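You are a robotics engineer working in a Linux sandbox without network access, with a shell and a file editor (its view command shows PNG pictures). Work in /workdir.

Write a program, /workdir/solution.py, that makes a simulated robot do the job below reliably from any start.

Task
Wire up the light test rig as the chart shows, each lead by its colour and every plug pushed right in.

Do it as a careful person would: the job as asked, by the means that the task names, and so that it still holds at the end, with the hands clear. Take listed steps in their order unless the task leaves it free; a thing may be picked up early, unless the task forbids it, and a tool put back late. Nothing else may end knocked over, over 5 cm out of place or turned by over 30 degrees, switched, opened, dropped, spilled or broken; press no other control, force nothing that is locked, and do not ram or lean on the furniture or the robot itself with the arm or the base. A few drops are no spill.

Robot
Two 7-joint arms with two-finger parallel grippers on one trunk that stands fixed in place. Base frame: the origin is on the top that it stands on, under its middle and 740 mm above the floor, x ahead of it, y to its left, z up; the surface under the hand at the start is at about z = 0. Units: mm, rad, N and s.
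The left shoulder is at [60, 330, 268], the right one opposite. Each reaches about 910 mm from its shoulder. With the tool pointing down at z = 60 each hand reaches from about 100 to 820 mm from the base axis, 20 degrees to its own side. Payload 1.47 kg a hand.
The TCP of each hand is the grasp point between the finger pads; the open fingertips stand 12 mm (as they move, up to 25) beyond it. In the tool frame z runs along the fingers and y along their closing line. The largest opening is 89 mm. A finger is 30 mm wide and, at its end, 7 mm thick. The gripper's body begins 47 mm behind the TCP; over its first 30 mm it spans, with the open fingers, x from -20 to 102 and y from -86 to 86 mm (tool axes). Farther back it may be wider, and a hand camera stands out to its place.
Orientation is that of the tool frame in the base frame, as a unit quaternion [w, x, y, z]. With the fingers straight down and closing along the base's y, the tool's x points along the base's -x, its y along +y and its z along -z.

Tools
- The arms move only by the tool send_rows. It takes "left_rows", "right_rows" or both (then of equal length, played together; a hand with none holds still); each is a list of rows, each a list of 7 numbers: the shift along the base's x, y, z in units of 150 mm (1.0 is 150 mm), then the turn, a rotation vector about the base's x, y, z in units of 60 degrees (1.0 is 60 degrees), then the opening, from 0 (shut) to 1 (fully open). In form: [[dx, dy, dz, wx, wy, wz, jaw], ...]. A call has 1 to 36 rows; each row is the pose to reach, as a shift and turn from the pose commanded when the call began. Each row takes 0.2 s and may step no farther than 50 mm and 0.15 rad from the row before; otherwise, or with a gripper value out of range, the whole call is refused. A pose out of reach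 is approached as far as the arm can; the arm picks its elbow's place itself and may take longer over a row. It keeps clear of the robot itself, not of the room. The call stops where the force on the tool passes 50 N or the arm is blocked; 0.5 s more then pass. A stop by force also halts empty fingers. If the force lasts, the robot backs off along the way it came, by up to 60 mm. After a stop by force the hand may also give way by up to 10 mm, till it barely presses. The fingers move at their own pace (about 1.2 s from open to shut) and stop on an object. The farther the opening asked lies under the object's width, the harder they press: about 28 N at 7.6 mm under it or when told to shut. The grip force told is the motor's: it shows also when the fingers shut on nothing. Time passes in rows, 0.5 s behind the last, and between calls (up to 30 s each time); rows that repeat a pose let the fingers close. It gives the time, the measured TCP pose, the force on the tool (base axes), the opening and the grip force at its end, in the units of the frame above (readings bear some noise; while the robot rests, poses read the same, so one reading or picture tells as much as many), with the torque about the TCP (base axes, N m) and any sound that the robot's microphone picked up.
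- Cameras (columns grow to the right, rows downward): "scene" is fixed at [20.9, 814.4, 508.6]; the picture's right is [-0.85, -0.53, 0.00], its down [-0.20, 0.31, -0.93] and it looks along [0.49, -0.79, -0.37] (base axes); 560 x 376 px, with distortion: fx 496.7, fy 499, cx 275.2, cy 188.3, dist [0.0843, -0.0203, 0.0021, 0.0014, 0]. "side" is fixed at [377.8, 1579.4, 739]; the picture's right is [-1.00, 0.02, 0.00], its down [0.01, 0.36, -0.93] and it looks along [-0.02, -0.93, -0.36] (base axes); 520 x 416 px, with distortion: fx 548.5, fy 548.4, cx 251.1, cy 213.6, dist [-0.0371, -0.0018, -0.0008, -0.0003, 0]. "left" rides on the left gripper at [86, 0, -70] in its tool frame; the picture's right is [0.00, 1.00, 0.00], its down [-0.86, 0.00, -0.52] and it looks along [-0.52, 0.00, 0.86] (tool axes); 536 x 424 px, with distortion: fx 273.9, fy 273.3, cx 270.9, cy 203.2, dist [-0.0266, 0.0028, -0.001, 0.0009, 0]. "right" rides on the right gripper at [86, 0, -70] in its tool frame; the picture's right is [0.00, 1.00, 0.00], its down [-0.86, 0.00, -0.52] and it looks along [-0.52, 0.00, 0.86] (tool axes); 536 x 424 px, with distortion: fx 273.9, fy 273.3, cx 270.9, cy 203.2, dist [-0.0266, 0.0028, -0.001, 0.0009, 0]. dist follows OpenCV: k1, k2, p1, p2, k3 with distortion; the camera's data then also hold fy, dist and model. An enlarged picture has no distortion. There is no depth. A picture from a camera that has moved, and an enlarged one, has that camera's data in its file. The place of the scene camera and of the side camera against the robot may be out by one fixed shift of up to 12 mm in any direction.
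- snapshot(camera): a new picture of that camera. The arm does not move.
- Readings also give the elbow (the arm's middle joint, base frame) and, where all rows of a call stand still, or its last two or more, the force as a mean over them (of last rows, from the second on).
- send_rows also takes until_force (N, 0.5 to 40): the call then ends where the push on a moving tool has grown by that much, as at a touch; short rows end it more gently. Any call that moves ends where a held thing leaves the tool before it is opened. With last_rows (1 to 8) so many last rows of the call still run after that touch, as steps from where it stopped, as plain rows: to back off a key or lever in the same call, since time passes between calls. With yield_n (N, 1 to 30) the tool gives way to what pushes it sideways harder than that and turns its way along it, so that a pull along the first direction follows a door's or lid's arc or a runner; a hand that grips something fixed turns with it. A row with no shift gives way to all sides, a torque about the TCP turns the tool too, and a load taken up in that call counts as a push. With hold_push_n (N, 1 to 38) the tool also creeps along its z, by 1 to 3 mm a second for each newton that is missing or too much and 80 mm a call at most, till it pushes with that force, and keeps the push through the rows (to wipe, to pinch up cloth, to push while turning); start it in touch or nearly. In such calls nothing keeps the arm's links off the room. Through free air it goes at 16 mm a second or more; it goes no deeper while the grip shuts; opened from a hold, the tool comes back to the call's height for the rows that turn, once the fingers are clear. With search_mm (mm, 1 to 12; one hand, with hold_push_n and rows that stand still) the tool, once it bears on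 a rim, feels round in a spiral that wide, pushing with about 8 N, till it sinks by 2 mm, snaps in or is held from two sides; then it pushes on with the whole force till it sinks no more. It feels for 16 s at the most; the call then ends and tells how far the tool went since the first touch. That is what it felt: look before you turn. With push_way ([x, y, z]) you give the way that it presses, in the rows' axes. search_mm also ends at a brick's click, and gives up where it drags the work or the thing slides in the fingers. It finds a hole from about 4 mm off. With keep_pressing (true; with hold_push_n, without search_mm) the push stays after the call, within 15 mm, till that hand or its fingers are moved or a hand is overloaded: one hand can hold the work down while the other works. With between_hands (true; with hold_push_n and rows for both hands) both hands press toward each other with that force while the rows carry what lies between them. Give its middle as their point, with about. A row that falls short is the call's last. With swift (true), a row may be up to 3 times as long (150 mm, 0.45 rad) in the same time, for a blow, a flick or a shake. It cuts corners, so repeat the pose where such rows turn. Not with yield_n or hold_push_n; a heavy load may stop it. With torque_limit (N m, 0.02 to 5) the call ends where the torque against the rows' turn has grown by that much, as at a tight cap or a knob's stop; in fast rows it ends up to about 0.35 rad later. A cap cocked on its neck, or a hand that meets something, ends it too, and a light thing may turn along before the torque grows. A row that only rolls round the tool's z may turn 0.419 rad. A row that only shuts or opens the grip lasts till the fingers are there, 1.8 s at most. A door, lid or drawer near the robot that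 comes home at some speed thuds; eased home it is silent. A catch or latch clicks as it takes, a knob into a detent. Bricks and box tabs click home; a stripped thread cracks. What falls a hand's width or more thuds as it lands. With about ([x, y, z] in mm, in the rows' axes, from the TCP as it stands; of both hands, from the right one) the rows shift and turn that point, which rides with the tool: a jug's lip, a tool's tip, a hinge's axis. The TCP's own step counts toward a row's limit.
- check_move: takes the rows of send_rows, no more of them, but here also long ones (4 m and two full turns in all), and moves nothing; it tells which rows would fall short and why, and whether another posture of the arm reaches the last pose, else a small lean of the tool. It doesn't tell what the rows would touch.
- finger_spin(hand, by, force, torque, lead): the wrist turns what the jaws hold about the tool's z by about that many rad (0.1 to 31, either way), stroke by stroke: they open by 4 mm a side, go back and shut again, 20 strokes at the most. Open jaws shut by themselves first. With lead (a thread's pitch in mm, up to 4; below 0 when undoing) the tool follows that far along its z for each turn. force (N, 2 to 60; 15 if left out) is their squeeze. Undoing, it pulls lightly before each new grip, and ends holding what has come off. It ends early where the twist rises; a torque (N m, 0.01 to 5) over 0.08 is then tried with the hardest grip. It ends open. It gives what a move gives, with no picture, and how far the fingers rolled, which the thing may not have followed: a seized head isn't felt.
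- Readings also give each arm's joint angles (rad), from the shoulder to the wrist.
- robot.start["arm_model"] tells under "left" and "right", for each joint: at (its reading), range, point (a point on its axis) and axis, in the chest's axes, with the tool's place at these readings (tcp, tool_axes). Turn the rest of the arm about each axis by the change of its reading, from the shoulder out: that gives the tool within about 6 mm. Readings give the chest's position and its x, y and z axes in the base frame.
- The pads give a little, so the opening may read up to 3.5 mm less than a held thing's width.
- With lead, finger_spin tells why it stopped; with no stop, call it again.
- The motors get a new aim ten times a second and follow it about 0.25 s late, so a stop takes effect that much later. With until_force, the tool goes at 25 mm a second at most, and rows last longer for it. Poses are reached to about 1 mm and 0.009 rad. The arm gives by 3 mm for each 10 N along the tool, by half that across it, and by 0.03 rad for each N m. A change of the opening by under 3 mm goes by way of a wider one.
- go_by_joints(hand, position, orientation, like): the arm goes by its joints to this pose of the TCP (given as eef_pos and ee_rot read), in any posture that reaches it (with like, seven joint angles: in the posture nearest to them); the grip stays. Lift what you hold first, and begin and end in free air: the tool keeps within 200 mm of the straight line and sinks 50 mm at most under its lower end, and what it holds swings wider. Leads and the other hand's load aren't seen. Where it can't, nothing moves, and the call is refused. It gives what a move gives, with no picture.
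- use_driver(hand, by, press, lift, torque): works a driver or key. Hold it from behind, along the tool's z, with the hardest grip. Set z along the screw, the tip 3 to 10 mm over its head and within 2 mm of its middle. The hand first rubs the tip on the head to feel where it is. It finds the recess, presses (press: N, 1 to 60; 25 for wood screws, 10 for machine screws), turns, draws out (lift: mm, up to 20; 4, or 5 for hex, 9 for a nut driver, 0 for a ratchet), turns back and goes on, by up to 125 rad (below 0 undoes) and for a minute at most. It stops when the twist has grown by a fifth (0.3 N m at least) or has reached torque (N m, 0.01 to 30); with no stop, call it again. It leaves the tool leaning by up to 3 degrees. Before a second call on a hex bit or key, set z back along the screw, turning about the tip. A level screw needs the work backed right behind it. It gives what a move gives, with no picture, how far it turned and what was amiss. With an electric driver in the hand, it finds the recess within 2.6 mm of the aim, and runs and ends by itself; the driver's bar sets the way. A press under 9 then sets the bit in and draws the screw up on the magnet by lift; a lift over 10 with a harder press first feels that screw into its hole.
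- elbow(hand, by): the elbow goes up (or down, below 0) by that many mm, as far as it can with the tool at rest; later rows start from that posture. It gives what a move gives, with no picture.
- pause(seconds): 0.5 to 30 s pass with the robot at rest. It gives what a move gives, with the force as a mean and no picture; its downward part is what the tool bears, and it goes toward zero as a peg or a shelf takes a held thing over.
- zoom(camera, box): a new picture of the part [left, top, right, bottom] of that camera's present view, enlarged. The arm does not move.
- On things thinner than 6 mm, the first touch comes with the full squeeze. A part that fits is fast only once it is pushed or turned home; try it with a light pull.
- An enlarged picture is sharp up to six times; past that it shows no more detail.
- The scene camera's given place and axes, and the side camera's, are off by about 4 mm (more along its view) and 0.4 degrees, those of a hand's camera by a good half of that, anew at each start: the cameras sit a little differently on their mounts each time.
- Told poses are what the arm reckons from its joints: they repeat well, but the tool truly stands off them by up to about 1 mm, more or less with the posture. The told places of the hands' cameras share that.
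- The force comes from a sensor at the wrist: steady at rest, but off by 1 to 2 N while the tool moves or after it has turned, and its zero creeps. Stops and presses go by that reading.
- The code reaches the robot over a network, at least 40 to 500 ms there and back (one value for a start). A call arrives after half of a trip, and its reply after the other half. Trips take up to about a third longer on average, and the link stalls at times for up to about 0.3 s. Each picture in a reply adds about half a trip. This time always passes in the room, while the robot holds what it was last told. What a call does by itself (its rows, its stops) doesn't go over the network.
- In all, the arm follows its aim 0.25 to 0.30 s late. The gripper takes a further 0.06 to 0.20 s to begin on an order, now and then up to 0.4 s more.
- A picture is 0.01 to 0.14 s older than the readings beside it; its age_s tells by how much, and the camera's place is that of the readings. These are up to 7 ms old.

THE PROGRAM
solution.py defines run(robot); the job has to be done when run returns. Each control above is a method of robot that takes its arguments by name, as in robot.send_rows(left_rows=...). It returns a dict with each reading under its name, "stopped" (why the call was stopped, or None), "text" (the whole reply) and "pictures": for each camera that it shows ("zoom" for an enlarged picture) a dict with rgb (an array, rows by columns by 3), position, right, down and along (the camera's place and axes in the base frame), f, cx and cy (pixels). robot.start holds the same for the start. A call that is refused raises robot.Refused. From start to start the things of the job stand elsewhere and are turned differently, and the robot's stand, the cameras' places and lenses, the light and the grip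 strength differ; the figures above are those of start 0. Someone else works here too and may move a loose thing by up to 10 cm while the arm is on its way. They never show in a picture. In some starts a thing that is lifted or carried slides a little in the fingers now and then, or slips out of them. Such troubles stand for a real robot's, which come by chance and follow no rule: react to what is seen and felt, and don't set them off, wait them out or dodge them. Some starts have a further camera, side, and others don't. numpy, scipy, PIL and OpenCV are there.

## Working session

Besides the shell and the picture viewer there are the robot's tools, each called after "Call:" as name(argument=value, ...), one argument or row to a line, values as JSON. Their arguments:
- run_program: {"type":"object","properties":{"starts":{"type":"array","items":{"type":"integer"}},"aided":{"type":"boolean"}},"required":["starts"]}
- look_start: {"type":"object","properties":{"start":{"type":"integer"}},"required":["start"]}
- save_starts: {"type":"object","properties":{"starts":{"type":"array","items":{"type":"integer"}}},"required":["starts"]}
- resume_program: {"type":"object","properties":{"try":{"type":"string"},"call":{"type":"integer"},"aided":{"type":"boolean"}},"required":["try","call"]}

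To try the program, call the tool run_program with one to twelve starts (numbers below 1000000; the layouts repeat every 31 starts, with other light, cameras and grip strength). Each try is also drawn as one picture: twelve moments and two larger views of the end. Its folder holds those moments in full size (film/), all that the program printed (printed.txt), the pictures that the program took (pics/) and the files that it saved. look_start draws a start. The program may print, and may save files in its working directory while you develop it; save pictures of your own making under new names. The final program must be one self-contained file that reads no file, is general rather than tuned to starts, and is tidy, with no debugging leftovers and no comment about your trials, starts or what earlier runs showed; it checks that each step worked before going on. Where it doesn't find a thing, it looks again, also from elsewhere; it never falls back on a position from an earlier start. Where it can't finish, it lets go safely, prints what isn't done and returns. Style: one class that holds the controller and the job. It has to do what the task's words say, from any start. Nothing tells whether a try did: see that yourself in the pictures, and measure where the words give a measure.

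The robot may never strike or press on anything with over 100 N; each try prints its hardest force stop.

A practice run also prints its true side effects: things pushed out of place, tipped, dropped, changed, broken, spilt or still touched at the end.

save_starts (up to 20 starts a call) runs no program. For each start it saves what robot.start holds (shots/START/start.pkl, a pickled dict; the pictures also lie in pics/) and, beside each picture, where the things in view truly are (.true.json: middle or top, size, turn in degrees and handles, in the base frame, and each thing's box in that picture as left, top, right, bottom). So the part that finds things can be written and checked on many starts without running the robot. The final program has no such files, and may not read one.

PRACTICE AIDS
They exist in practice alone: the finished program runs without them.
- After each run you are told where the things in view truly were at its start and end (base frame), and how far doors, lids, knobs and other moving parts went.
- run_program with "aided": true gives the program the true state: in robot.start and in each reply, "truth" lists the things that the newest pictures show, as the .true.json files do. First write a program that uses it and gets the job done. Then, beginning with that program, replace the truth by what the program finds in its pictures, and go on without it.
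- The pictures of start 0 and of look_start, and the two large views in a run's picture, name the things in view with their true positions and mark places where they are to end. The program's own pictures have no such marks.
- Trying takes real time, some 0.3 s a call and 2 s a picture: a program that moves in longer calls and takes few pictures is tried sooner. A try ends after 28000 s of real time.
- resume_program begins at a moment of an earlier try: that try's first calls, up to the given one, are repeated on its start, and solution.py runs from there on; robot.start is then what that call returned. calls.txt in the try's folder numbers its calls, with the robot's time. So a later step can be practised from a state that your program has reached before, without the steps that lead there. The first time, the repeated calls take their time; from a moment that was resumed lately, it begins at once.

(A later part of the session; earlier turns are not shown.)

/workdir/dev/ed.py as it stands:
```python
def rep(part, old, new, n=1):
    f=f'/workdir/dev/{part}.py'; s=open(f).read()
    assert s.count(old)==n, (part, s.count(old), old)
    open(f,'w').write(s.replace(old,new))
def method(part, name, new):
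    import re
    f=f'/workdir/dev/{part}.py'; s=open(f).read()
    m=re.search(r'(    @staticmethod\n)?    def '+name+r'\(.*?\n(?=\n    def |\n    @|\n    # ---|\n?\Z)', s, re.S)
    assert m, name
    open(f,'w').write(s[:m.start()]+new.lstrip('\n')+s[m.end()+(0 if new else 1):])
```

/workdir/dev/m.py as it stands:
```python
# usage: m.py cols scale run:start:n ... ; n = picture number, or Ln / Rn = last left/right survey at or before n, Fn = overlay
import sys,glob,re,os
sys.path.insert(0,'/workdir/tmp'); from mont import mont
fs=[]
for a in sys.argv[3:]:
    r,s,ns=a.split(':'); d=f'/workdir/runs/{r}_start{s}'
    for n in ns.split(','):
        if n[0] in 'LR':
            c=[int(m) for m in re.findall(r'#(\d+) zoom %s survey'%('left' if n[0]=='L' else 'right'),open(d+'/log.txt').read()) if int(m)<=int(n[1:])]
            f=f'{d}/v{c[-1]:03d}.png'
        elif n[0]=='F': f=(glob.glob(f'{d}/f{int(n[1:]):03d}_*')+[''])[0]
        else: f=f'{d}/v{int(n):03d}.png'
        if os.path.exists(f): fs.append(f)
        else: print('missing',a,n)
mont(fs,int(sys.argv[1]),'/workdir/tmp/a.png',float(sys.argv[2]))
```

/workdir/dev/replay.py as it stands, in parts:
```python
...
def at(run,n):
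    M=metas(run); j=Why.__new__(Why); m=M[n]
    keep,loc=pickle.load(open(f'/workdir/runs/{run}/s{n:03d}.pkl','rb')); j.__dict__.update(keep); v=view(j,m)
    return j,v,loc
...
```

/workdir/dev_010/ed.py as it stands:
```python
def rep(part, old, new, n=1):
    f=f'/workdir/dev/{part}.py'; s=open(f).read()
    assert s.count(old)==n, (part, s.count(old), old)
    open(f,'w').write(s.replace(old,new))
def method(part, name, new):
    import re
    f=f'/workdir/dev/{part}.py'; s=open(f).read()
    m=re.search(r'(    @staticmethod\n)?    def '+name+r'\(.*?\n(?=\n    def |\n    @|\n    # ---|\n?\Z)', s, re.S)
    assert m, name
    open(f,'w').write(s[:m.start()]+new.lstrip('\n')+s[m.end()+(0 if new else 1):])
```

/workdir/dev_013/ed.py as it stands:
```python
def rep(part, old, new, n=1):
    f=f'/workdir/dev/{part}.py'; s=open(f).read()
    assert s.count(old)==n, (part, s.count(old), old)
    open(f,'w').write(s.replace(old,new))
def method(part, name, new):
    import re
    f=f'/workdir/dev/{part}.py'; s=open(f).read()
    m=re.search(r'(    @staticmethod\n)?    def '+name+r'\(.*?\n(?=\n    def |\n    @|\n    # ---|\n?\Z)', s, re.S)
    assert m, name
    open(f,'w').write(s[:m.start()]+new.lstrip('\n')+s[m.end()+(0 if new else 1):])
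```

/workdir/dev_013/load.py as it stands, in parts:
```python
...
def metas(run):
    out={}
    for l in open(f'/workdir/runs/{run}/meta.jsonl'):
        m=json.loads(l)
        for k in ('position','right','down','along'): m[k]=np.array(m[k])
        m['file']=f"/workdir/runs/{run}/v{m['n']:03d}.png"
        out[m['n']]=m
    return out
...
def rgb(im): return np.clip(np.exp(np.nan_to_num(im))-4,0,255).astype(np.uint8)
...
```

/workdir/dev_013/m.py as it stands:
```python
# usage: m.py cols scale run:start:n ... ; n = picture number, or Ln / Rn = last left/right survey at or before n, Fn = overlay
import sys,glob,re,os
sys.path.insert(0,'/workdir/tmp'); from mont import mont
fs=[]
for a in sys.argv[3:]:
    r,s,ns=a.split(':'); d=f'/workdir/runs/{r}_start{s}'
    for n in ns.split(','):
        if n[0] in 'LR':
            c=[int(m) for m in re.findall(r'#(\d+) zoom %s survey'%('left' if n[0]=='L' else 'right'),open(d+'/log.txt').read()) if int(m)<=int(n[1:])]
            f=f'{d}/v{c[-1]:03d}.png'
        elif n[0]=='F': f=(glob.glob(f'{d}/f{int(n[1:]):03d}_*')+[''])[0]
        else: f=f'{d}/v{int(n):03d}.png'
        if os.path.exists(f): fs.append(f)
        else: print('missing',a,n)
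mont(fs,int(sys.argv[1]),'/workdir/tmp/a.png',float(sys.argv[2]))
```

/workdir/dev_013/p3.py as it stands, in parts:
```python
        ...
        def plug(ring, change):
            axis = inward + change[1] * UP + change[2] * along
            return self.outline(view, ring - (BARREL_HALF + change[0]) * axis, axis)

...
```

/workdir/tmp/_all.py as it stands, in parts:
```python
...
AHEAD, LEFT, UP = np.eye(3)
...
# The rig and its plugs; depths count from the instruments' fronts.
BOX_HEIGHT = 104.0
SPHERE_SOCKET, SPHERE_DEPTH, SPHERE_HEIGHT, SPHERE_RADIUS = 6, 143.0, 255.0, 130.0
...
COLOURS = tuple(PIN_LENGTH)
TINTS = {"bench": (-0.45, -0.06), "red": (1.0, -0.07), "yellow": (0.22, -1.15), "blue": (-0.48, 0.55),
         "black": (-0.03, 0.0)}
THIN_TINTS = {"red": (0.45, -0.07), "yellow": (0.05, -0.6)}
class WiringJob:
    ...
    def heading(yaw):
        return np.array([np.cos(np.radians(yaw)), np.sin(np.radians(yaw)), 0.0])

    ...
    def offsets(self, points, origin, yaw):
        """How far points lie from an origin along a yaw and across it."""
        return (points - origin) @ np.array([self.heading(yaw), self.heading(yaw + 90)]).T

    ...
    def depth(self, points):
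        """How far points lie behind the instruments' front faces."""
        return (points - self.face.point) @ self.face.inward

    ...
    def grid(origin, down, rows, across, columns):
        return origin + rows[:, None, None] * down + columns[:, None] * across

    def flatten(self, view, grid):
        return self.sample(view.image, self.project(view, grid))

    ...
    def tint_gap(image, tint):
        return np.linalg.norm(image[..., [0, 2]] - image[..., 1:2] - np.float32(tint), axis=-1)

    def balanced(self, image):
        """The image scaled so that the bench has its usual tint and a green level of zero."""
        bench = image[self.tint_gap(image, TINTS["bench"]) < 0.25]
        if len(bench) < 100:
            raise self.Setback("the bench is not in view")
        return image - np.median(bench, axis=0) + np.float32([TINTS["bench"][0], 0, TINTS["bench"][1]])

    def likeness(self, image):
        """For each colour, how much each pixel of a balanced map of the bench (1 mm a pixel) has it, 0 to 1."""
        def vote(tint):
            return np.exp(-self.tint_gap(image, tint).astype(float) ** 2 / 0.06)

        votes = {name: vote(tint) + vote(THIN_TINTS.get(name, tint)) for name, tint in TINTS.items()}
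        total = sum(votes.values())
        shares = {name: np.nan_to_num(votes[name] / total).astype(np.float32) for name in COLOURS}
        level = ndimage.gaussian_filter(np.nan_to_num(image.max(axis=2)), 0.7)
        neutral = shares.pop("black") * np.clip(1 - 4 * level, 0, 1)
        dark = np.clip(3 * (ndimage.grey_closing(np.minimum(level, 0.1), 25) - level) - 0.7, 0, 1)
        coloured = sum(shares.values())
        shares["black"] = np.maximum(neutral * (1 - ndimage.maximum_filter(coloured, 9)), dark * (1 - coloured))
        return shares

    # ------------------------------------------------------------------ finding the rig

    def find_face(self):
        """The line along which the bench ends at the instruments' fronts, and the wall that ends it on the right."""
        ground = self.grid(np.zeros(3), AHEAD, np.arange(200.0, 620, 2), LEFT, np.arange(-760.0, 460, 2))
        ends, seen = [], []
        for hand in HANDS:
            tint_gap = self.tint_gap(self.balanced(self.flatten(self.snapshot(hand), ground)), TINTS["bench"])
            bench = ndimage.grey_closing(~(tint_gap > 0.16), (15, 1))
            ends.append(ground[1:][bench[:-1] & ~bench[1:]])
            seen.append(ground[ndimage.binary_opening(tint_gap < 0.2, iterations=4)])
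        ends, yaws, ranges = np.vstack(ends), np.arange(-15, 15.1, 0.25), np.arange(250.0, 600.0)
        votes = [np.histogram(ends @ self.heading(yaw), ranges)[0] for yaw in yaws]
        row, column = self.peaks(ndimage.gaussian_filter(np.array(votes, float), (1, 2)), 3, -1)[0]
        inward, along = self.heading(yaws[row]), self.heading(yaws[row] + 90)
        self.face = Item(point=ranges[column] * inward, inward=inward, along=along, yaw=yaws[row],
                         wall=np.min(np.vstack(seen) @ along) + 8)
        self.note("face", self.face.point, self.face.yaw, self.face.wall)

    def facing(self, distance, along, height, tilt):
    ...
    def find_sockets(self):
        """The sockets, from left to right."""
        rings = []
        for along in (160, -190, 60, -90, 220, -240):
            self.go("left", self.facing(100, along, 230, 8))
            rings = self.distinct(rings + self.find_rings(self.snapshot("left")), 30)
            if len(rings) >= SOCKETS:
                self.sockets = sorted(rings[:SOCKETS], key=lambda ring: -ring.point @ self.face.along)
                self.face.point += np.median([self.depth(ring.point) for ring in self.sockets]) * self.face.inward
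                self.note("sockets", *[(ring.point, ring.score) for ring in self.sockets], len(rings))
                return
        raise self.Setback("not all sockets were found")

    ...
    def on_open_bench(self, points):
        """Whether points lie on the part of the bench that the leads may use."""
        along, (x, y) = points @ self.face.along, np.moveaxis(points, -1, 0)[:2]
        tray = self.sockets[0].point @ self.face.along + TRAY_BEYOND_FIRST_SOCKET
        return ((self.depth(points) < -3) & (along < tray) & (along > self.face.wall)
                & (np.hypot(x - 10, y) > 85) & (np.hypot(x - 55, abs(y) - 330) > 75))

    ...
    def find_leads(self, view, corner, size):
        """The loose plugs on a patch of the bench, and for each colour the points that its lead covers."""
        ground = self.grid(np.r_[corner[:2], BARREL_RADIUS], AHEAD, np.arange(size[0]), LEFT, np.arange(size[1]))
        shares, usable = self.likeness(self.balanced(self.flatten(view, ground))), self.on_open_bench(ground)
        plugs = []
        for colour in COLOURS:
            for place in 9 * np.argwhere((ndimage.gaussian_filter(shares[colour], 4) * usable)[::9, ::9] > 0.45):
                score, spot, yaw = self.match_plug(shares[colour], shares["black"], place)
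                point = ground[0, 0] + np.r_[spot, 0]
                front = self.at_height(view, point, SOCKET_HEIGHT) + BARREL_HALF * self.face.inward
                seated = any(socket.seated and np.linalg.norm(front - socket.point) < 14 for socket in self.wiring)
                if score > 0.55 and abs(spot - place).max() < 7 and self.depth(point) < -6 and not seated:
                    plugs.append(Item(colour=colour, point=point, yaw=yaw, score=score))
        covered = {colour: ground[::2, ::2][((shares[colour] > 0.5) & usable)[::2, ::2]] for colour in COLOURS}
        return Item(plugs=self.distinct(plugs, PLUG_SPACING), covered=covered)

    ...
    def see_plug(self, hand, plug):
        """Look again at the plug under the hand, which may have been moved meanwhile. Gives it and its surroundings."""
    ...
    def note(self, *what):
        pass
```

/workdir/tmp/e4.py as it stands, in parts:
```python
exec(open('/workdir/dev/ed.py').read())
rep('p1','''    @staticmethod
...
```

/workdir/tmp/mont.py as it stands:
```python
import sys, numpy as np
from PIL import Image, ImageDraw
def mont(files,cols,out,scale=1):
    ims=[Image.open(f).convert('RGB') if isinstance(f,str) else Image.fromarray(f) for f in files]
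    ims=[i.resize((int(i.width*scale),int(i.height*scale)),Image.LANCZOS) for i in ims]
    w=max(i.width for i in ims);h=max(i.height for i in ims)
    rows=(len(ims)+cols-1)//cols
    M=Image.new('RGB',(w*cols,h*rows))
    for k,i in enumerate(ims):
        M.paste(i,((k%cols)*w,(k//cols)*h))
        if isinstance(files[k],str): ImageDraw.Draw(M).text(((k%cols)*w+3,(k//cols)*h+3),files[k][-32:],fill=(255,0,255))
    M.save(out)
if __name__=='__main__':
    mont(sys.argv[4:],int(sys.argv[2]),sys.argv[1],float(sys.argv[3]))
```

```bash
cd /workdir && python3 dev/sum.py 016 0 4 8 | cut -c1-220
```

```text
== 016_start0
#27 plan left red [224 -177 6] [224 -184 7 95 6 0] 1 23 z7.5 S72 H73/-0.5 PT11.6(0.4 -0.8)
#45 plan right red [228 67 6] [230 73 10 -110 2 0] 3 22 z10.7 S86 H71/-0.03 PT10.1(0.06 1.1)
#62 plan left blue [363 -152 6] [362 -159 7 85 6 0] 9 19 z7.5 S67 H73/-0.8 PT15.4(-0.2 -0.3)
#82 plan left blue [392 -183 6] [390 -190 7 75 6 0] 8 25 z7.5 S70 H73/-1.0 PT15.2(0.4 -0.19)
#102 plan right black [225 -39 6] [223 -32 7 -70 6 0] 10 18 z7.5 S54 H66/-0.2 PT14.3(0.4 0.8)
#121 plan left black [282 -21 6] [276 -25 7 30 6 0] 5 12 z7.5 S65 H61/-0.03 PT14.2(0.5 0.10)
#138 plan right yellow [354 -17 6] [353 -10 10 -80 2 0] 4 19 z10.7 <thud#144> !!#144['heard: thud', 'stops so far: 1, the hardest at 166 N', 'stopped in row 1 (right hand): the force on the tool passed its limit at 166 N
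#149 plan right yellow [354 -24 6] [353 -17 10 -80 2 0] 4 19 z10.7 S86 H72/-1.4 PT9.4(-0.13 2.1)
#166 plan right yellow [249 -20 6] [251 -13 7 -110 6 0] 6 22 z7.5 S77 H73/-5.3 PT9.4(-0.3 0.7) 1T2.2 3T0.1 4T0.8 5T-0. 6T-0. 8T-0. 9T0.7 10T6.3 10T5.5 
 t=480.7 (872
== 016_start4
#27 plan left red [335 -35 6] [338 -41 10 120 2 0] 1 30 z7.5 S70 H70/-0.7 PT11.0(-0.3 0.5)
#44 clear right red [332 59 6] [334 54 10 -70 2 0] (-6 0) 0 z10.7
#60 plan right red [287 140 6] [283 146 7 -60 6 0] 3 16 z10.7 S87 H70/0.05 PT9.6(-0.12 2.7)
#77 plan left blue [377 -116 6] [380 -122 7 115 6 0] 9 28 z7.5 S67 H72/-1.0 PT16.3(-0.6 0.6)
#96 plan right black [242 -36 6] [239 -29 7 -70 6 0] 10 24 z7.5 S71 H63/0.3 PT13.5(-0.13 0.4)
#114 plan left blue [405 -105 6] [405 -112 11 95 0 -15] 8 63 z- #117 SETBACK something is in the fingers' way beside the blue plug
#123 plan left blue [405 -105 6] [405 -112 11 95 0 -15] 8 63 z- #126 SETBACK something is in the fingers' way beside the blue plug
#130 plan left black [300 -21 6] [295 -26 7 45 6 0] 5 14 z7.5 S66 H54/-0.2 PT15.8(0.5 -0.9)
#147 plan right yellow [344 94 6] [348 99 10 -125 2 0] 4 24 z7.5 S87 H72/0.4 PT8.4(-0.08 1.1)
#165 plan right yellow [308 104 6] [311 111 10 -115 2 0] 6 23 z7.5 S78 H73/-0.04 PT8.7(-0.2 1.3)
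#184 clear left blue [405 -105 6] [405 -112 11 -85 0 15] (7 180) 0 z- #187 SETBACK something is in the fingers' way beside the blue plug
#191 clear left blue [405 -105 6] [403 -99 11 95 0 -15] (-6 0) 0 z- #194 SETBACK something is in the fingers' way beside the blue plug
#198 clear left blue [405 -105 6] [403 -99 11 -85 0 15] (-6 180) 0 z11.0
#214 plan left blue [303 -152 6] [300 -158 7 65 6 0] 8 17 z7.5 S71 H68/-0.5 PT16.2(0.12 0.3) 1T1.5 3T0.5 4T0.3 #257 SETBACK the arm fell short 1T2.7 #268 SETBACK the arm fell short 1T2.1 3T1.2 4T0.8 5T1.1 6T-0. 8T0.1 9T1
 t=798.3 (1251
== 016_start8
#29 plan left blue [306 -155 6] [306 -162 7 90 6 0] 9 26 z7.5 S52 H70/-0.4 PT13.8(0.8 0.9)
#47 plan left blue [266 -171 6] [264 -178 7 75 6 0] 8 18 z7.5 S70 H68/-0.04 PT12.9(0.9 1.9)
#66 plan right black [186 10 6] [190 15 7 -125 6 0] 10 27 z7.5 S64 H66/0.10 PT13.5(0.6 0.7)
#86 plan right black [251 -14 6] [244 -12 7 -15 6 0] 5 12 z7.5 S65 H67/-0.3 PT14.5(-0.01 0.4)
#106 plan right yellow [305 130 6] [306 136 7 -105 6 0] 6 22 z7.5 S75 H73/-0.5 PT8.9(0.02 0.7)
#129 plan left yellow [347 89 6] [342 84 7 45 6 0] 4 14 z7.5 S83 H68/-0.4 PT9.8(0.8 1.1)
#146 plan left red [86 -72 6] [86 -79 7 95 6 0] 1 24 z7.5 S73 H74/-0.10 PT8.8(0.15 1.0)
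#163 plan right red [200 -5 6] [201 1 7 -105 6 0] 3 22 z7.5 S85 H66/-0.08 PT9.6(0.9 1.0) 1T-0. #187 SETBACK the arm fell short 1T-0. 3T-0. 4T0.1 #212 SETBACK the arm fell short 1T-0. 3T0.3 4T-0. 5T-0. 6T-0. 8T0 9T0.9 10T
 t=462.6 (786
```

```bash
cd /workdir && for d in runs/016_start*; do echo $d; grep -h "\* face" $d/log.txt; grep -h "\* sockets" $d/log.txt | grep -o "\[[0-9.]* " | tr -d '[\n'; echo; grep -h "\* socket " $d/log.txt | awk '{printf "%s:%s ", $3, $7}'; echo; done
```

```text
runs/016_start0
   * face [455.0 0.00 0.00] 0.00 -582.00
455.0 454.6 454.6 454.3 455.4 455.0 455.0 454.6 454.3 454.3 
1:[450.9 3:[452.3 9:[450.5 8:[451.0 10:[452.0 5:[451.5 4:[451.6 6:[451.4 
runs/016_start1
   * face [453.0 0.00 0.00] 0.00 -580.00
452.3 452.3 452.3 452.3 452.6 451.5 451.9 451.5 451.5 451.5 
1:[449.4 9:[449.4 8:[449.1 10:[450.1 5:[450.6 6:[450.0 4:[449.7 3:[450.1 
runs/016_start12
   * face [455.0 2.0 0.00] 0.25 -582.66
454.8 454.7 455.1 454.9 454.8 454.2 454.4 454.7 454.8 455.1 
1:[450.9 3:[451.3 8:[450.2 8:[451.9 10:[452.0 5:[450.6 6:[450.4 4:[451.1 
runs/016_start2
   * face [456.0 -2.0 0.00] -0.25 -628.45
453.1 452.9 452.8 452.6 454.1 453.7 453.8 453.5 453.0 452.8 
8:[450.4 9:[450.7 10:[450.6 6:[450.6 4:[449.2 1:[449.5 3:[450.3 
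runs/016_start3
   * face [454.0 4.0 0.00] 0.50 -633.99
452.9 453.4 453.8 454.3 452.3 452.8 453.0 453.1 453.7 453.9 
1:[449.4 3:[450.5 9:[450.0 8:[449.6 6:[450.2 10:[451.6 5:[450.0 4:[450.8 
runs/016_start4
   * face [453.0 0.00 0.00] 0.00 -580.00
453.8 453.4 453.0 453.0 453.0 454.1 454.1 453.8 453.4 453.4 
1:[449.6 3:[450.8 9:[450.3 10:[450.6 5:[450.2 4:[450.1 6:[450.8 8:[450.6 
runs/016_start6
   * face [457.0 -6.0 0.00] -0.75 -677.22
455.0 455.3 455.6 455.9 456.2 456.1 456.4 456.8 457.3 457.7 
1:[450.3 3:[451.1 8:[452.9 5:[451.9 6:[452.3 6:[450.1 4:[452.1 
runs/016_start8
   * face [405.0 0.00 0.00] 0.00 -634.00
404.6 404.3 404.3 404.3 404.3 404.6 404.6 404.6 404.6 404.3 
9:[401.6 8:[401.1 10:[400.6 5:[400.4 6:[400.8 4:[400.6 1:[400.8 3:[400.8 
```

```bash
cd /workdir && cat dev/load.py; cat > tmp/lv.py <<'EOF'
exec(open('/workdir/dev/replay.py').read())
import glob
ims=[]
for d in sorted(glob.glob('/workdir/runs/016_start*')):
    run=d.split('/')[-1]; M=metas(run); row=[]; k=0
    for n,m in M.items():
        if not m['who'].startswith('see_plug'): continue
        j,v,loc=at(run,n); plug=loc['plug']
        if plug.colour=='black': continue
        g=j.grid(np.r_[plug.point[:2]-60,7],AHEAD,np.arange(120),LEFT,np.arange(120))
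        try: im=j.balanced(j.flatten(v,g))
        except Exception: continue
        sh=j.likeness(im); level=ndimage.gaussian_filter(np.nan_to_num(im.max(axis=2)),0.7)
        col=ndimage.maximum_filter(sum(sh[c] for c in COLOURS[:3]),9)
        a,b=abs(j.offsets(g,plug.point,plug.yaw)).transpose(2,0,1)
        near=(sh['black']>.5)&(a<10)&(b<14); far=(sh['black']>.5)&(col<.3)&(j.depth(g)<-20)
        tg=j.tint_gap(im,TINTS['black'])
        f=lambda m:'-' if m.sum()<8 else f'{np.median(level[m]):.1f}/{np.median(tg[m]):.2f}'
        row.append(f(near)+'|'+f(far))
        if far.sum()>100 and k<2:
            k+=1; rgb=np.nan_to_num(np.exp(im))*110; ims.append(np.hstack([np.clip(rgb,0,255),np.clip((level[...,None]+1.5)*150,0,255)+0*rgb,255*sh['black'][...,None]+0*rgb]))
    print(run,' '.join(row[:9]))
ims=ims[:12]; ims+= [ims[0]*0]*(12-len(ims))
cv2.imwrite('/workdir/tmp/a.png',cv2.resize(np.vstack([np.hstack(ims[i:i+3]) for i in range(0,12,3)])[...,::-1].astype(np.uint8),None,fx=1.4,fy=1.4,interpolation=0))
EOF
python3 tmp/lv.py
```

```text
import sys, json, pickle, numpy as np, cv2
sys.path[:0]=['/workdir/tmp']
from mont import mont
import os
src=''.join(open(f'/workdir/dev/{p}.py').read() for p in ('p1','p2','p3','p4') if os.path.exists(f'/workdir/dev/{p}.py'))
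open('/workdir/tmp/_all.py','w').write(src)
exec(compile(src,'/workdir/tmp/_all.py','exec'))
def start(s): return pickle.load(open(f'/workdir/shots/{s}/start.pkl','rb'))
def job(s): return WiringJob(Item(start=start(s)))
def metas(run):
    out={}
    for l in open(f'/workdir/runs/{run}/meta.jsonl'):
        m=json.loads(l)
        for k in ('position','right','down','along'): m[k]=np.array(m[k])
        m['file']=f"/workdir/runs/{run}/v{m['n']:03d}.png"
        out[m['n']]=m
    return out
def view(j,m):
    m=dict(m); m['rgb']=cv2.imread(m['file'])[...,::-1].copy(); j.state=m['state']
    if 'lens' in m: j.lens_shift[m['cam']]=np.array(m['lens'])
    return j.view_of(m['cam'],m)
def rgb(im): return np.clip(np.exp(np.nan_to_num(im))-4,0,255).astype(np.uint8)
def draw(v,lines,scale=1,col=(255,0,255),im=None,gamma=1):
    if im is None:
        im=cv2.resize(rgb(v.image),None,fx=scale,fy=scale,interpolation=cv2.INTER_CUBIC)
        im=(255*(im/255)**gamma).astype(np.uint8)
    for l in lines:
        for p in (WiringJob.project(v,l)+.5)*scale-.5: cv2.circle(im,tuple(int(x) for x in np.rint(p*16)),16,col,-1,cv2.LINE_AA,4)
    return im
np.set_printoptions(precision=2,suppress=True,linewidth=170)
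016_start0 -|-1.1/nan -0.7/0.41|-0.8/0.08 -|-1.2/0.23 -0.5/0.44|-0.7/0.31 -0.6/0.13|-0.6/0.09 -0.4/0.39|-0.6/0.08 -|-0.9/0.10
016_start1 -0.3/0.37|-1.0/nan -0.5/0.45|-0.6/0.39 -0.6/0.48|-1.1/nan -0.4/0.39|-0.5/0.17 -0.5/0.42|-1.1/nan -0.5/0.42|-0.5/0.38
016_start12 -|-1.0/nan -0.3/0.36|-0.9/0.13 -0.4/0.39|-0.8/0.20 -0.5/0.51|-0.4/nan -0.4/0.37|-0.6/nan -0.4/0.37|-0.6/nan -0.3/0.41|- -0.6/0.10|- -0.4/0.38|-0.6/nan
016_start2 -0.5/0.43|-1.0/nan -0.6/0.44|-0.0/0.21 -0.4/0.44|-0.7/0.18 -0.6/0.35|-0.5/nan -0.5/0.34|-1.0/nan -0.4/0.36|-0.7/0.10
016_start3 -0.4/0.34|-1.0/nan -0.6/0.37|-0.7/0.20 -|-0.8/nan -0.5/0.36|-0.9/nan -0.5/0.41|-0.9/nan -0.3/0.40|-0.9/nan -0.5/0.41|-0.8/nan -0.4/0.43|-0.7/0.10 -0.6/0.40|-0.7/nan
016_start4 -0.4/0.37|-0.7/nan -0.4/0.38|- -0.5/0.40|-0.7/0.27 -0.4/0.40|-0.9/nan -0.6/0.43|- -0.6/0.47|- -0.4/0.36|-0.6/0.16 -0.4/0.40|-0.7/nan -0.5/0.43|-0.4/0.50
016_start6 -|-0.9/0.20 -0.4/0.35|-0.7/nan -|-0.9/nan -0.7/0.46|-0.6/0.43 -0.6/0.46|-0.6/nan -0.6/0.43|-0.5/0.45 -0.4/0.38|-0.6/0.10 -0.5/0.44|-0.7/nan -0.5/0.36|-0.8/nan
016_start8 -|-1.2/0.21 -0.4/0.38|-1.1/nan -0.4/0.37|-0.8/nan -0.5/0.46|- -0.5/0.40|-0.3/0.07 -0.5/0.39|-0.8/0.13
```

View /workdir/tmp/a.png

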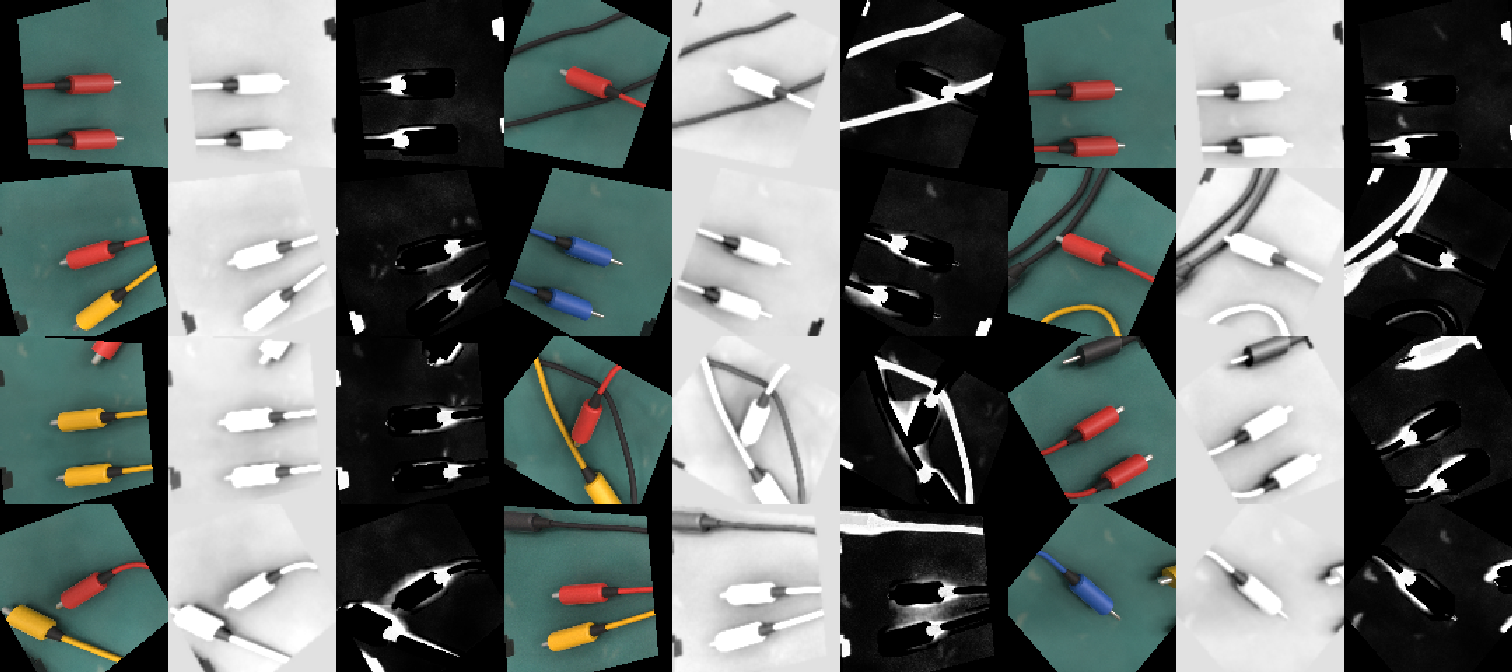

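```bash
cd /workdir && grep -n -A16 "^#138" runs/016_start0/log.txt | cut -c1-330; echo; grep -h "lower_onto<pinch_plug" runs/016_start*/log.txt | grep -v "n=1 " | sed 's/.*F\[/[/' | cut -c1-60 | awk '{print $3}' | tr -d ']' | sort -n | tr '\n' ' '; python3 dev/m.py 2 1.0 016:0:140,151
```

```text
193:#138 zoom right survey_bench 
194-   * bench (yellow [354.5 -17.0] -80.00 1.38) (yellow [315.5 -23.0] -80.00 1.28) (black [300.5 -249.5] -50.00 0.61) (yellow [347.0 19.0] 115.00 0.59) (yellow [308.0 13.0] 90.00 0.59) (black [335.0 -18.5] 60.00 0.58) (red [414.5 154.0] -170.00 0.56)
195-   * plan right yellow [354.5 -17.0 6.9] [353.3 -10.0 10.7 -80.0 2.0 0.00] 4 19.00
196-#139 t=248.0 (468) right swing n=0 [287.1 -69.5 549.1 -79.9 0.07 -0.09] F[0.10 0.4 -0.6] w25.6 q[0.8 -0.10 0.00 1.1 0.00 2.1 -0.9] 
197-#140 t=250.8 (471) right  n=11 [353.4 -6.8 110.8 -80.1 2.0 -0.01] F[0.4 0.20 -0.4] w25.6 q[0.8 0.00 0.00 2.3 -0.00 0.8 -0.9] 
198-#141 zoom right see_plug<pinch_plug [('yellow plug', [354.0, -15.0, 7.0], 9.0, 90)]
199-   * hover (yellow [354.5 -20.0] -80.00 1.30) (yellow [314.0 -24.5] -80.00 1.28)
200-   * refine yellow [354.5 -20.0 6.9] -80.00 1.30 [-0.9 3.2 -0.8 0.9] 0.47
201-   * pinch [352.2 -9.4 10.7 -79.1 2.0 0.00]
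202-#142 t=252.6 (475) right lower_onto<pinch_plug n=3 [352.0 -8.5 28.8 -79.3 2.2 -0.12] F[0.00 0.4 -0.20] w25.6 q 
203-#143 t=254.2 (481) right lower_onto<pinch_plug n=5 [352.5 -9.3 10.7 -79.3 2.2 -0.12] F[0.20 0.20 0.7] w25.6 q 
204-#144 t=255.8 (489) right set_opening<shut<pinch_plug n=1 [371.2 -18.3 30.1 -79.7 5.4 3.8] F[-3.6 -0.4 -4.7] w32.8 q ['heard: thud', 'stops so far: 1, the hardest at 166 N', 'stopped in row 1 (right hand): the force on the tool passed its limit at 166 N (the readings are from after th']
205-   * SETBACK the fingers did not close on the yellow plug alone
206-#145 t=257.3 (491) right set_opening<let_go n=1 [372.5 -15.1 33.0 -79.7 3.0 2.7] F[0.00 -0.10 -0.10] w24.8 q 
207-#146 t=260.6 (494) right park<let_go n=13 [294.4 -72.1 551.2 -79.4 -2.7 -1.2] F[0.6 0.00 -0.9] w24.8 q[0.8 -0.10 -0.00 1.1 0.10 2.1 -0.9] 
208-#147 t=263.5 (498) right swing<park<let_go n=0 [288.6 -271.3 571.2 -8.8 -17.9 -0.11] F[0.10 -2.1 0.7] w24.8 q[0.3 -0.10 -0.20 0.9 0.10 2.6 -2.7] 
209-#148 zoom left survey_bench 

-1.6 -1.4 -1.3 -0.9 -0.6 -0.6 -0.6 -0.5 -0.5 -0.5 -0.4 -0.4 -0.4 -0.4 -0.4 -0.4 -0.3 -0.3 -0.3 -0.3 -0.3 -0.3 -0.3 -0.20 -0.20 -0.20 -0.20 -0.20 -0.20 -0.20 -0.20 -0.20 -0.20 -0.20 -0.20 -0.20 -0.20 -0.20 -0.20 -0.20 -0.20 -0.20 -0.20 -0.20 -0.20 -0.20 -0.10 -0.10 -0.10 -0.10 -0.10 -0.10 -0.10 -0.10 -0.10 -0.10 -0.10 -0.10 -0.10 -0.10 -0.10 -0.10 -0.10 -0.10 -0.10 -0.10 -0.10 -0.10 -0.10 -0.10 -0.10 -0.10 -0.10 -0.10 -0.10 0.00 0.00 0.00 0.00 0.00 0.00 0.00 0.00 0.00 0.00 0.00 0.00 0.00 0.00 0.00 0.00 0.00 0.00 0.00 0.00 0.00 0.00 0.00 0.00 0.00 0.00 0.00 0.00 0.00 0.00 0.00 0.00 0.00 0.00 0.00 0.00 0.00 0.00 0.00 0.10 0.10 0.10 0.10 0.10 0.10 0.10 0.10 0.10 0.10 0.10 0.10 0.10 0.10 0.10 0.10 0.10 0.10 0.10 0.10 0.10 0.10 0.10 0.10 0.10 0.10 0.10 0.10 0.10 0.10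 0.10 0.10 0.10 0.10 0.10 0.10 0.10 0.20 0.20 0.20 0.20 0.20 0.20 0.20 0.20 0.20 0.20 0.20 0.20 0.20 0.20 0.20 0.20 0.20 0.20 0.20 0.3 0.3 0.3 0.3 0.3 0.3 0.3 0.3 0.3 0.3 0.3 0.3 0.3 0.3 0.3 0.3 0.3 0.3 0.3 0.3 0.4 0.4 0.4 0.4 0.4 0.4 0.4 0.4 0.4 0.4 0.4 0.4 0.5 0.5 0.5 0.6 0.6 0.6 0.6 0.6 0.6 0.7 0.7 0.7 0.7 0.7 0.7 0.9 0.9 1.1 1.1 1.1 1.2 1.3 1.5 1.6 1.6 1.8 1.8 1.9 2.1 2.6 missing 016:0:140,151 140
missing 016:0:140,151 151Traceback (most recent call last):
  File "/workdir/dev/m.py", line 15, in <module>
    mont(fs,int(sys.argv[1]),'/workdir/tmp/a.png',float(sys.argv[2]))
    ~~~~^^^^^^^^^^^^^^^^^^^^^^^^^^^^^^^^^^^^^^^^^^^^^^^^^^^^^^^^^^^^^
  File "/workdir/tmp/mont.py", line 6, in mont
    w=max(i.width for i in ims);h=max(i.height for i in ims)
ValueError: max() iterable argument is empty
```

View /workdir/tmp/a.png

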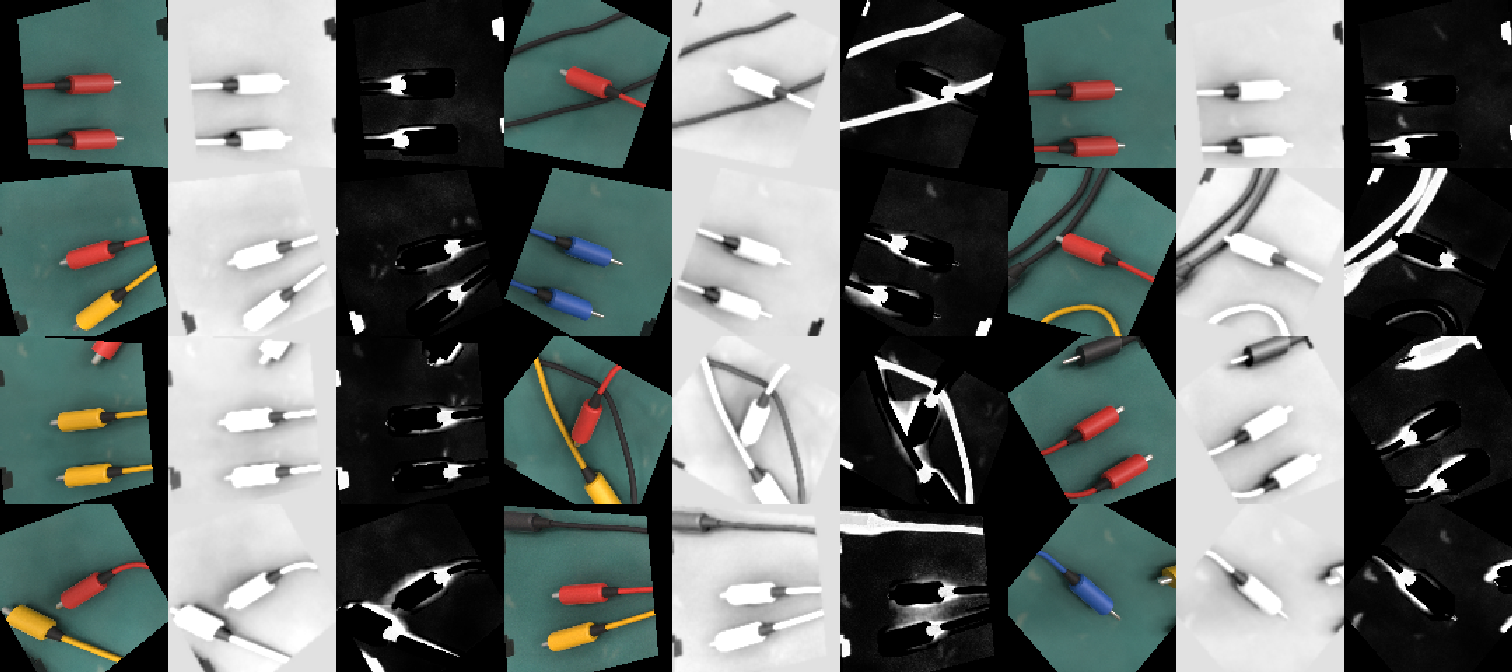

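```bash
cd /workdir && python3 dev/m.py 3 0.9 016:0:138,141,152
```

```text
(no output)
```

View /workdir/tmp/a.png

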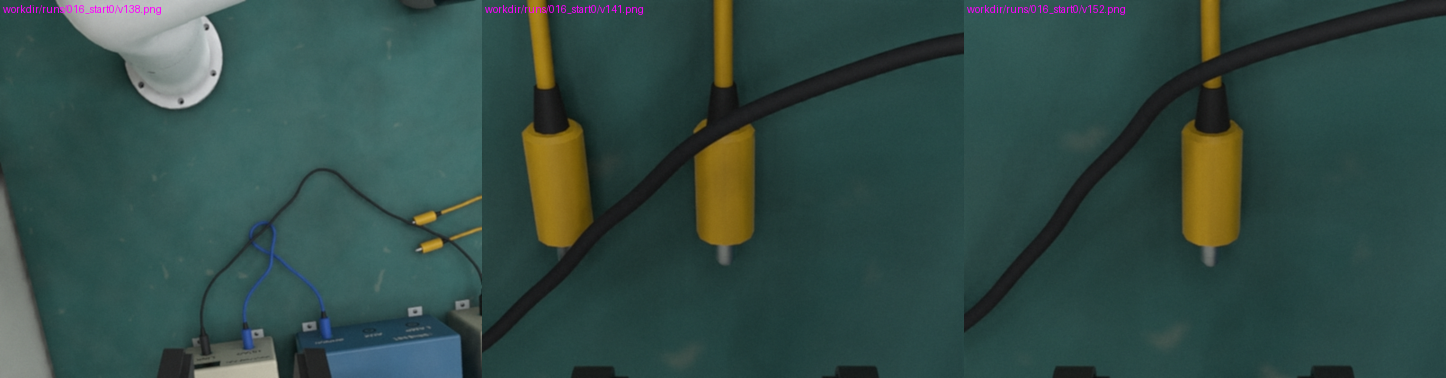

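```bash
cd /workdir && mkdir -p dev_016 && cp dev/*.py dev_016/ && cat > tmp/e.py <<'EOF'
exec(open('/workdir/dev/ed.py').read())
# 3: face from sockets
rep('p3','''                self.face.point += np.median([self.depth(ring.point) for ring in self.sockets]) * self.face.inward
''','''                slope, distance = np.polyfit(*np.array([ring.point[1::-1] for ring in self.sockets]).T, 1)
                self.set_face(distance * AHEAD, -np.degrees(np.arctan(slope)), self.face.wall)
''')
rep('p3','''        inward, along = self.heading(yaws[row]), self.heading(yaws[row] + 90)
        self.face = Item(point=ranges[column] * inward, inward=inward, along=along, yaw=yaws[row],
                         wall=np.min(np.vstack(seen) @ along) + 8)
        self.note("face", self.face.point, self.face.yaw, self.face.wall)
''','''        wall = np.min(np.vstack(seen) @ self.heading(yaws[row] + 90)) + 8
        self.set_face(ranges[column] * self.heading(yaws[row]), yaws[row], wall)
''')
rep('p3','''    def find_face(self):
''','''    def set_face(self, point, yaw, wall):
        self.face = Item(point=point, yaw=yaw, inward=self.heading(yaw), along=self.heading(yaw + 90), wall=wall)
        self.note("face", self.face.point, self.face.yaw, self.face.wall)

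    def find_face(self):
''')
# 4: shadows
method('p3','likeness','''
    def likeness(self, image):
        """How much each pixel of a balanced map of the bench (1 mm a pixel) has each colour, 0 to 1,
        and which pixels are merely bench beside a coloured thing, dark with its shadow."""
        def vote(tint):
            return np.exp(-self.tint_gap(image, tint).astype(float) ** 2 / 0.06)

        votes = {name: vote(tint) + vote(THIN_TINTS.get(name, tint)) for name, tint in TINTS.items()}
        total = sum(votes.values())
        shares = {name: np.nan_to_num(votes[name] / total).astype(np.float32) for name in COLOURS}
        level = ndimage.gaussian_filter(np.nan_to_num(image.max(axis=2)), 0.7)
        neutral = shares.pop("black") * np.clip(1 - 4 * level, 0, 1)
        dark = np.clip(3 * (ndimage.grey_closing(np.minimum(level, 0.1), 25) - level) - 0.7, 0, 1)
        coloured = sum(shares.values())
        beside = ndimage.maximum_filter(coloured, 9)
        shares["black"] = np.maximum(neutral * (1 - beside), dark * (1 - coloured))
        return shares, ndimage.maximum_filter(beside > 0.5, 5) & (votes["bench"] > total / 2)
''')
rep('p3','''        shares, usable = self.likeness(self.balanced(self.flatten(view, ground))), self.on_open_bench(ground)
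        plugs = []
''','''        shares, shadows = self.likeness(self.balanced(self.flatten(view, ground)))
        plugs, usable = [], self.on_open_bench(ground)
''')
rep('p3','''        covered = {colour: ground[::2, ::2][((shares[colour] > 0.5) & usable)[::2, ::2]] for colour in COLOURS}
''','''        usable &= ~shadows & (self.depth(ground) < -BRACKET_DEPTH)
        covered = {colour: ground[::2, ::2][((shares[colour] > 0.5) & usable)[::2, ::2]] for colour in COLOURS}
''')
rep('p1','BOX_HEIGHT = 104.0','BOX_HEIGHT, BRACKET_DEPTH = 104.0, 18.0')
EOF
python3 tmp/e.py && cat > tmp/cr.py <<'EOF'
exec(open('/workdir/dev/replay.py').read())
import glob
ims=[]; tot=0
for d in sorted(glob.glob('/workdir/runs/01[3-6]_start*')):
    run=d.split('/')[-1]; M=metas(run); last=None
    for n,m in M.items():
        if not m['who'].startswith('see_plug'): continue
        try: j,v,loc=at(run,n); plug=loc['plug']; j.look=lambda *a:v; plug,patch=j.see_plug('left',plug)
        except Exception as e: continue
        if last is not None and np.linalg.norm(last-plug.point)<3: continue
        last=plug.point; tot+=1
        g=plug.point-7*j.heading(plug.yaw); out=[]
        for name,pts in patch.covered.items():
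            a,b=j.offsets(pts,g,plug.yaw).T; inner=6.9+(6 if name==plug.colour else 2)
            side=4*np.count_nonzero((abs(a)<17)&(abs(b)>inner)&(abs(b)<21)); on=4*np.count_nonzero((a>-4)&(a<19)&(abs(b)<5))*(name!=plug.colour)
            if side>8 or on>4: out.append(f'{name[:3]}{side}/{on}')
        if out:
            gr=j.grid(plug.point,j.heading(plug.yaw),np.arange(-45,35,.5),j.heading(plug.yaw+90),np.arange(-40,40,.5))
            im=np.ascontiguousarray((255*(rgb(j.flatten(v,gr))/255)**.7).astype(np.uint8)[...,::-1])
            cv2.rectangle(im,(80-42,42),(80+42,110),(255,0,255)); cv2.putText(im,' '.join(out),(2,155),0,.42,(0,255,255)); cv2.putText(im,f'{run[1:3]}:{run[9:]}:{n}',(2,12),0,.42,(255,255,255)); ims.append(im)
print(tot,len(ims)); ims=ims[:54]; ims+=[ims[0]*0]*(-len(ims)%9)
cv2.imwrite('/workdir/tmp/a.png',np.vstack([np.hstack(ims[i:i+9]) for i in range(0,len(ims),9)]))
EOF
python3 tmp/cr.py
```

```text
278 34
```

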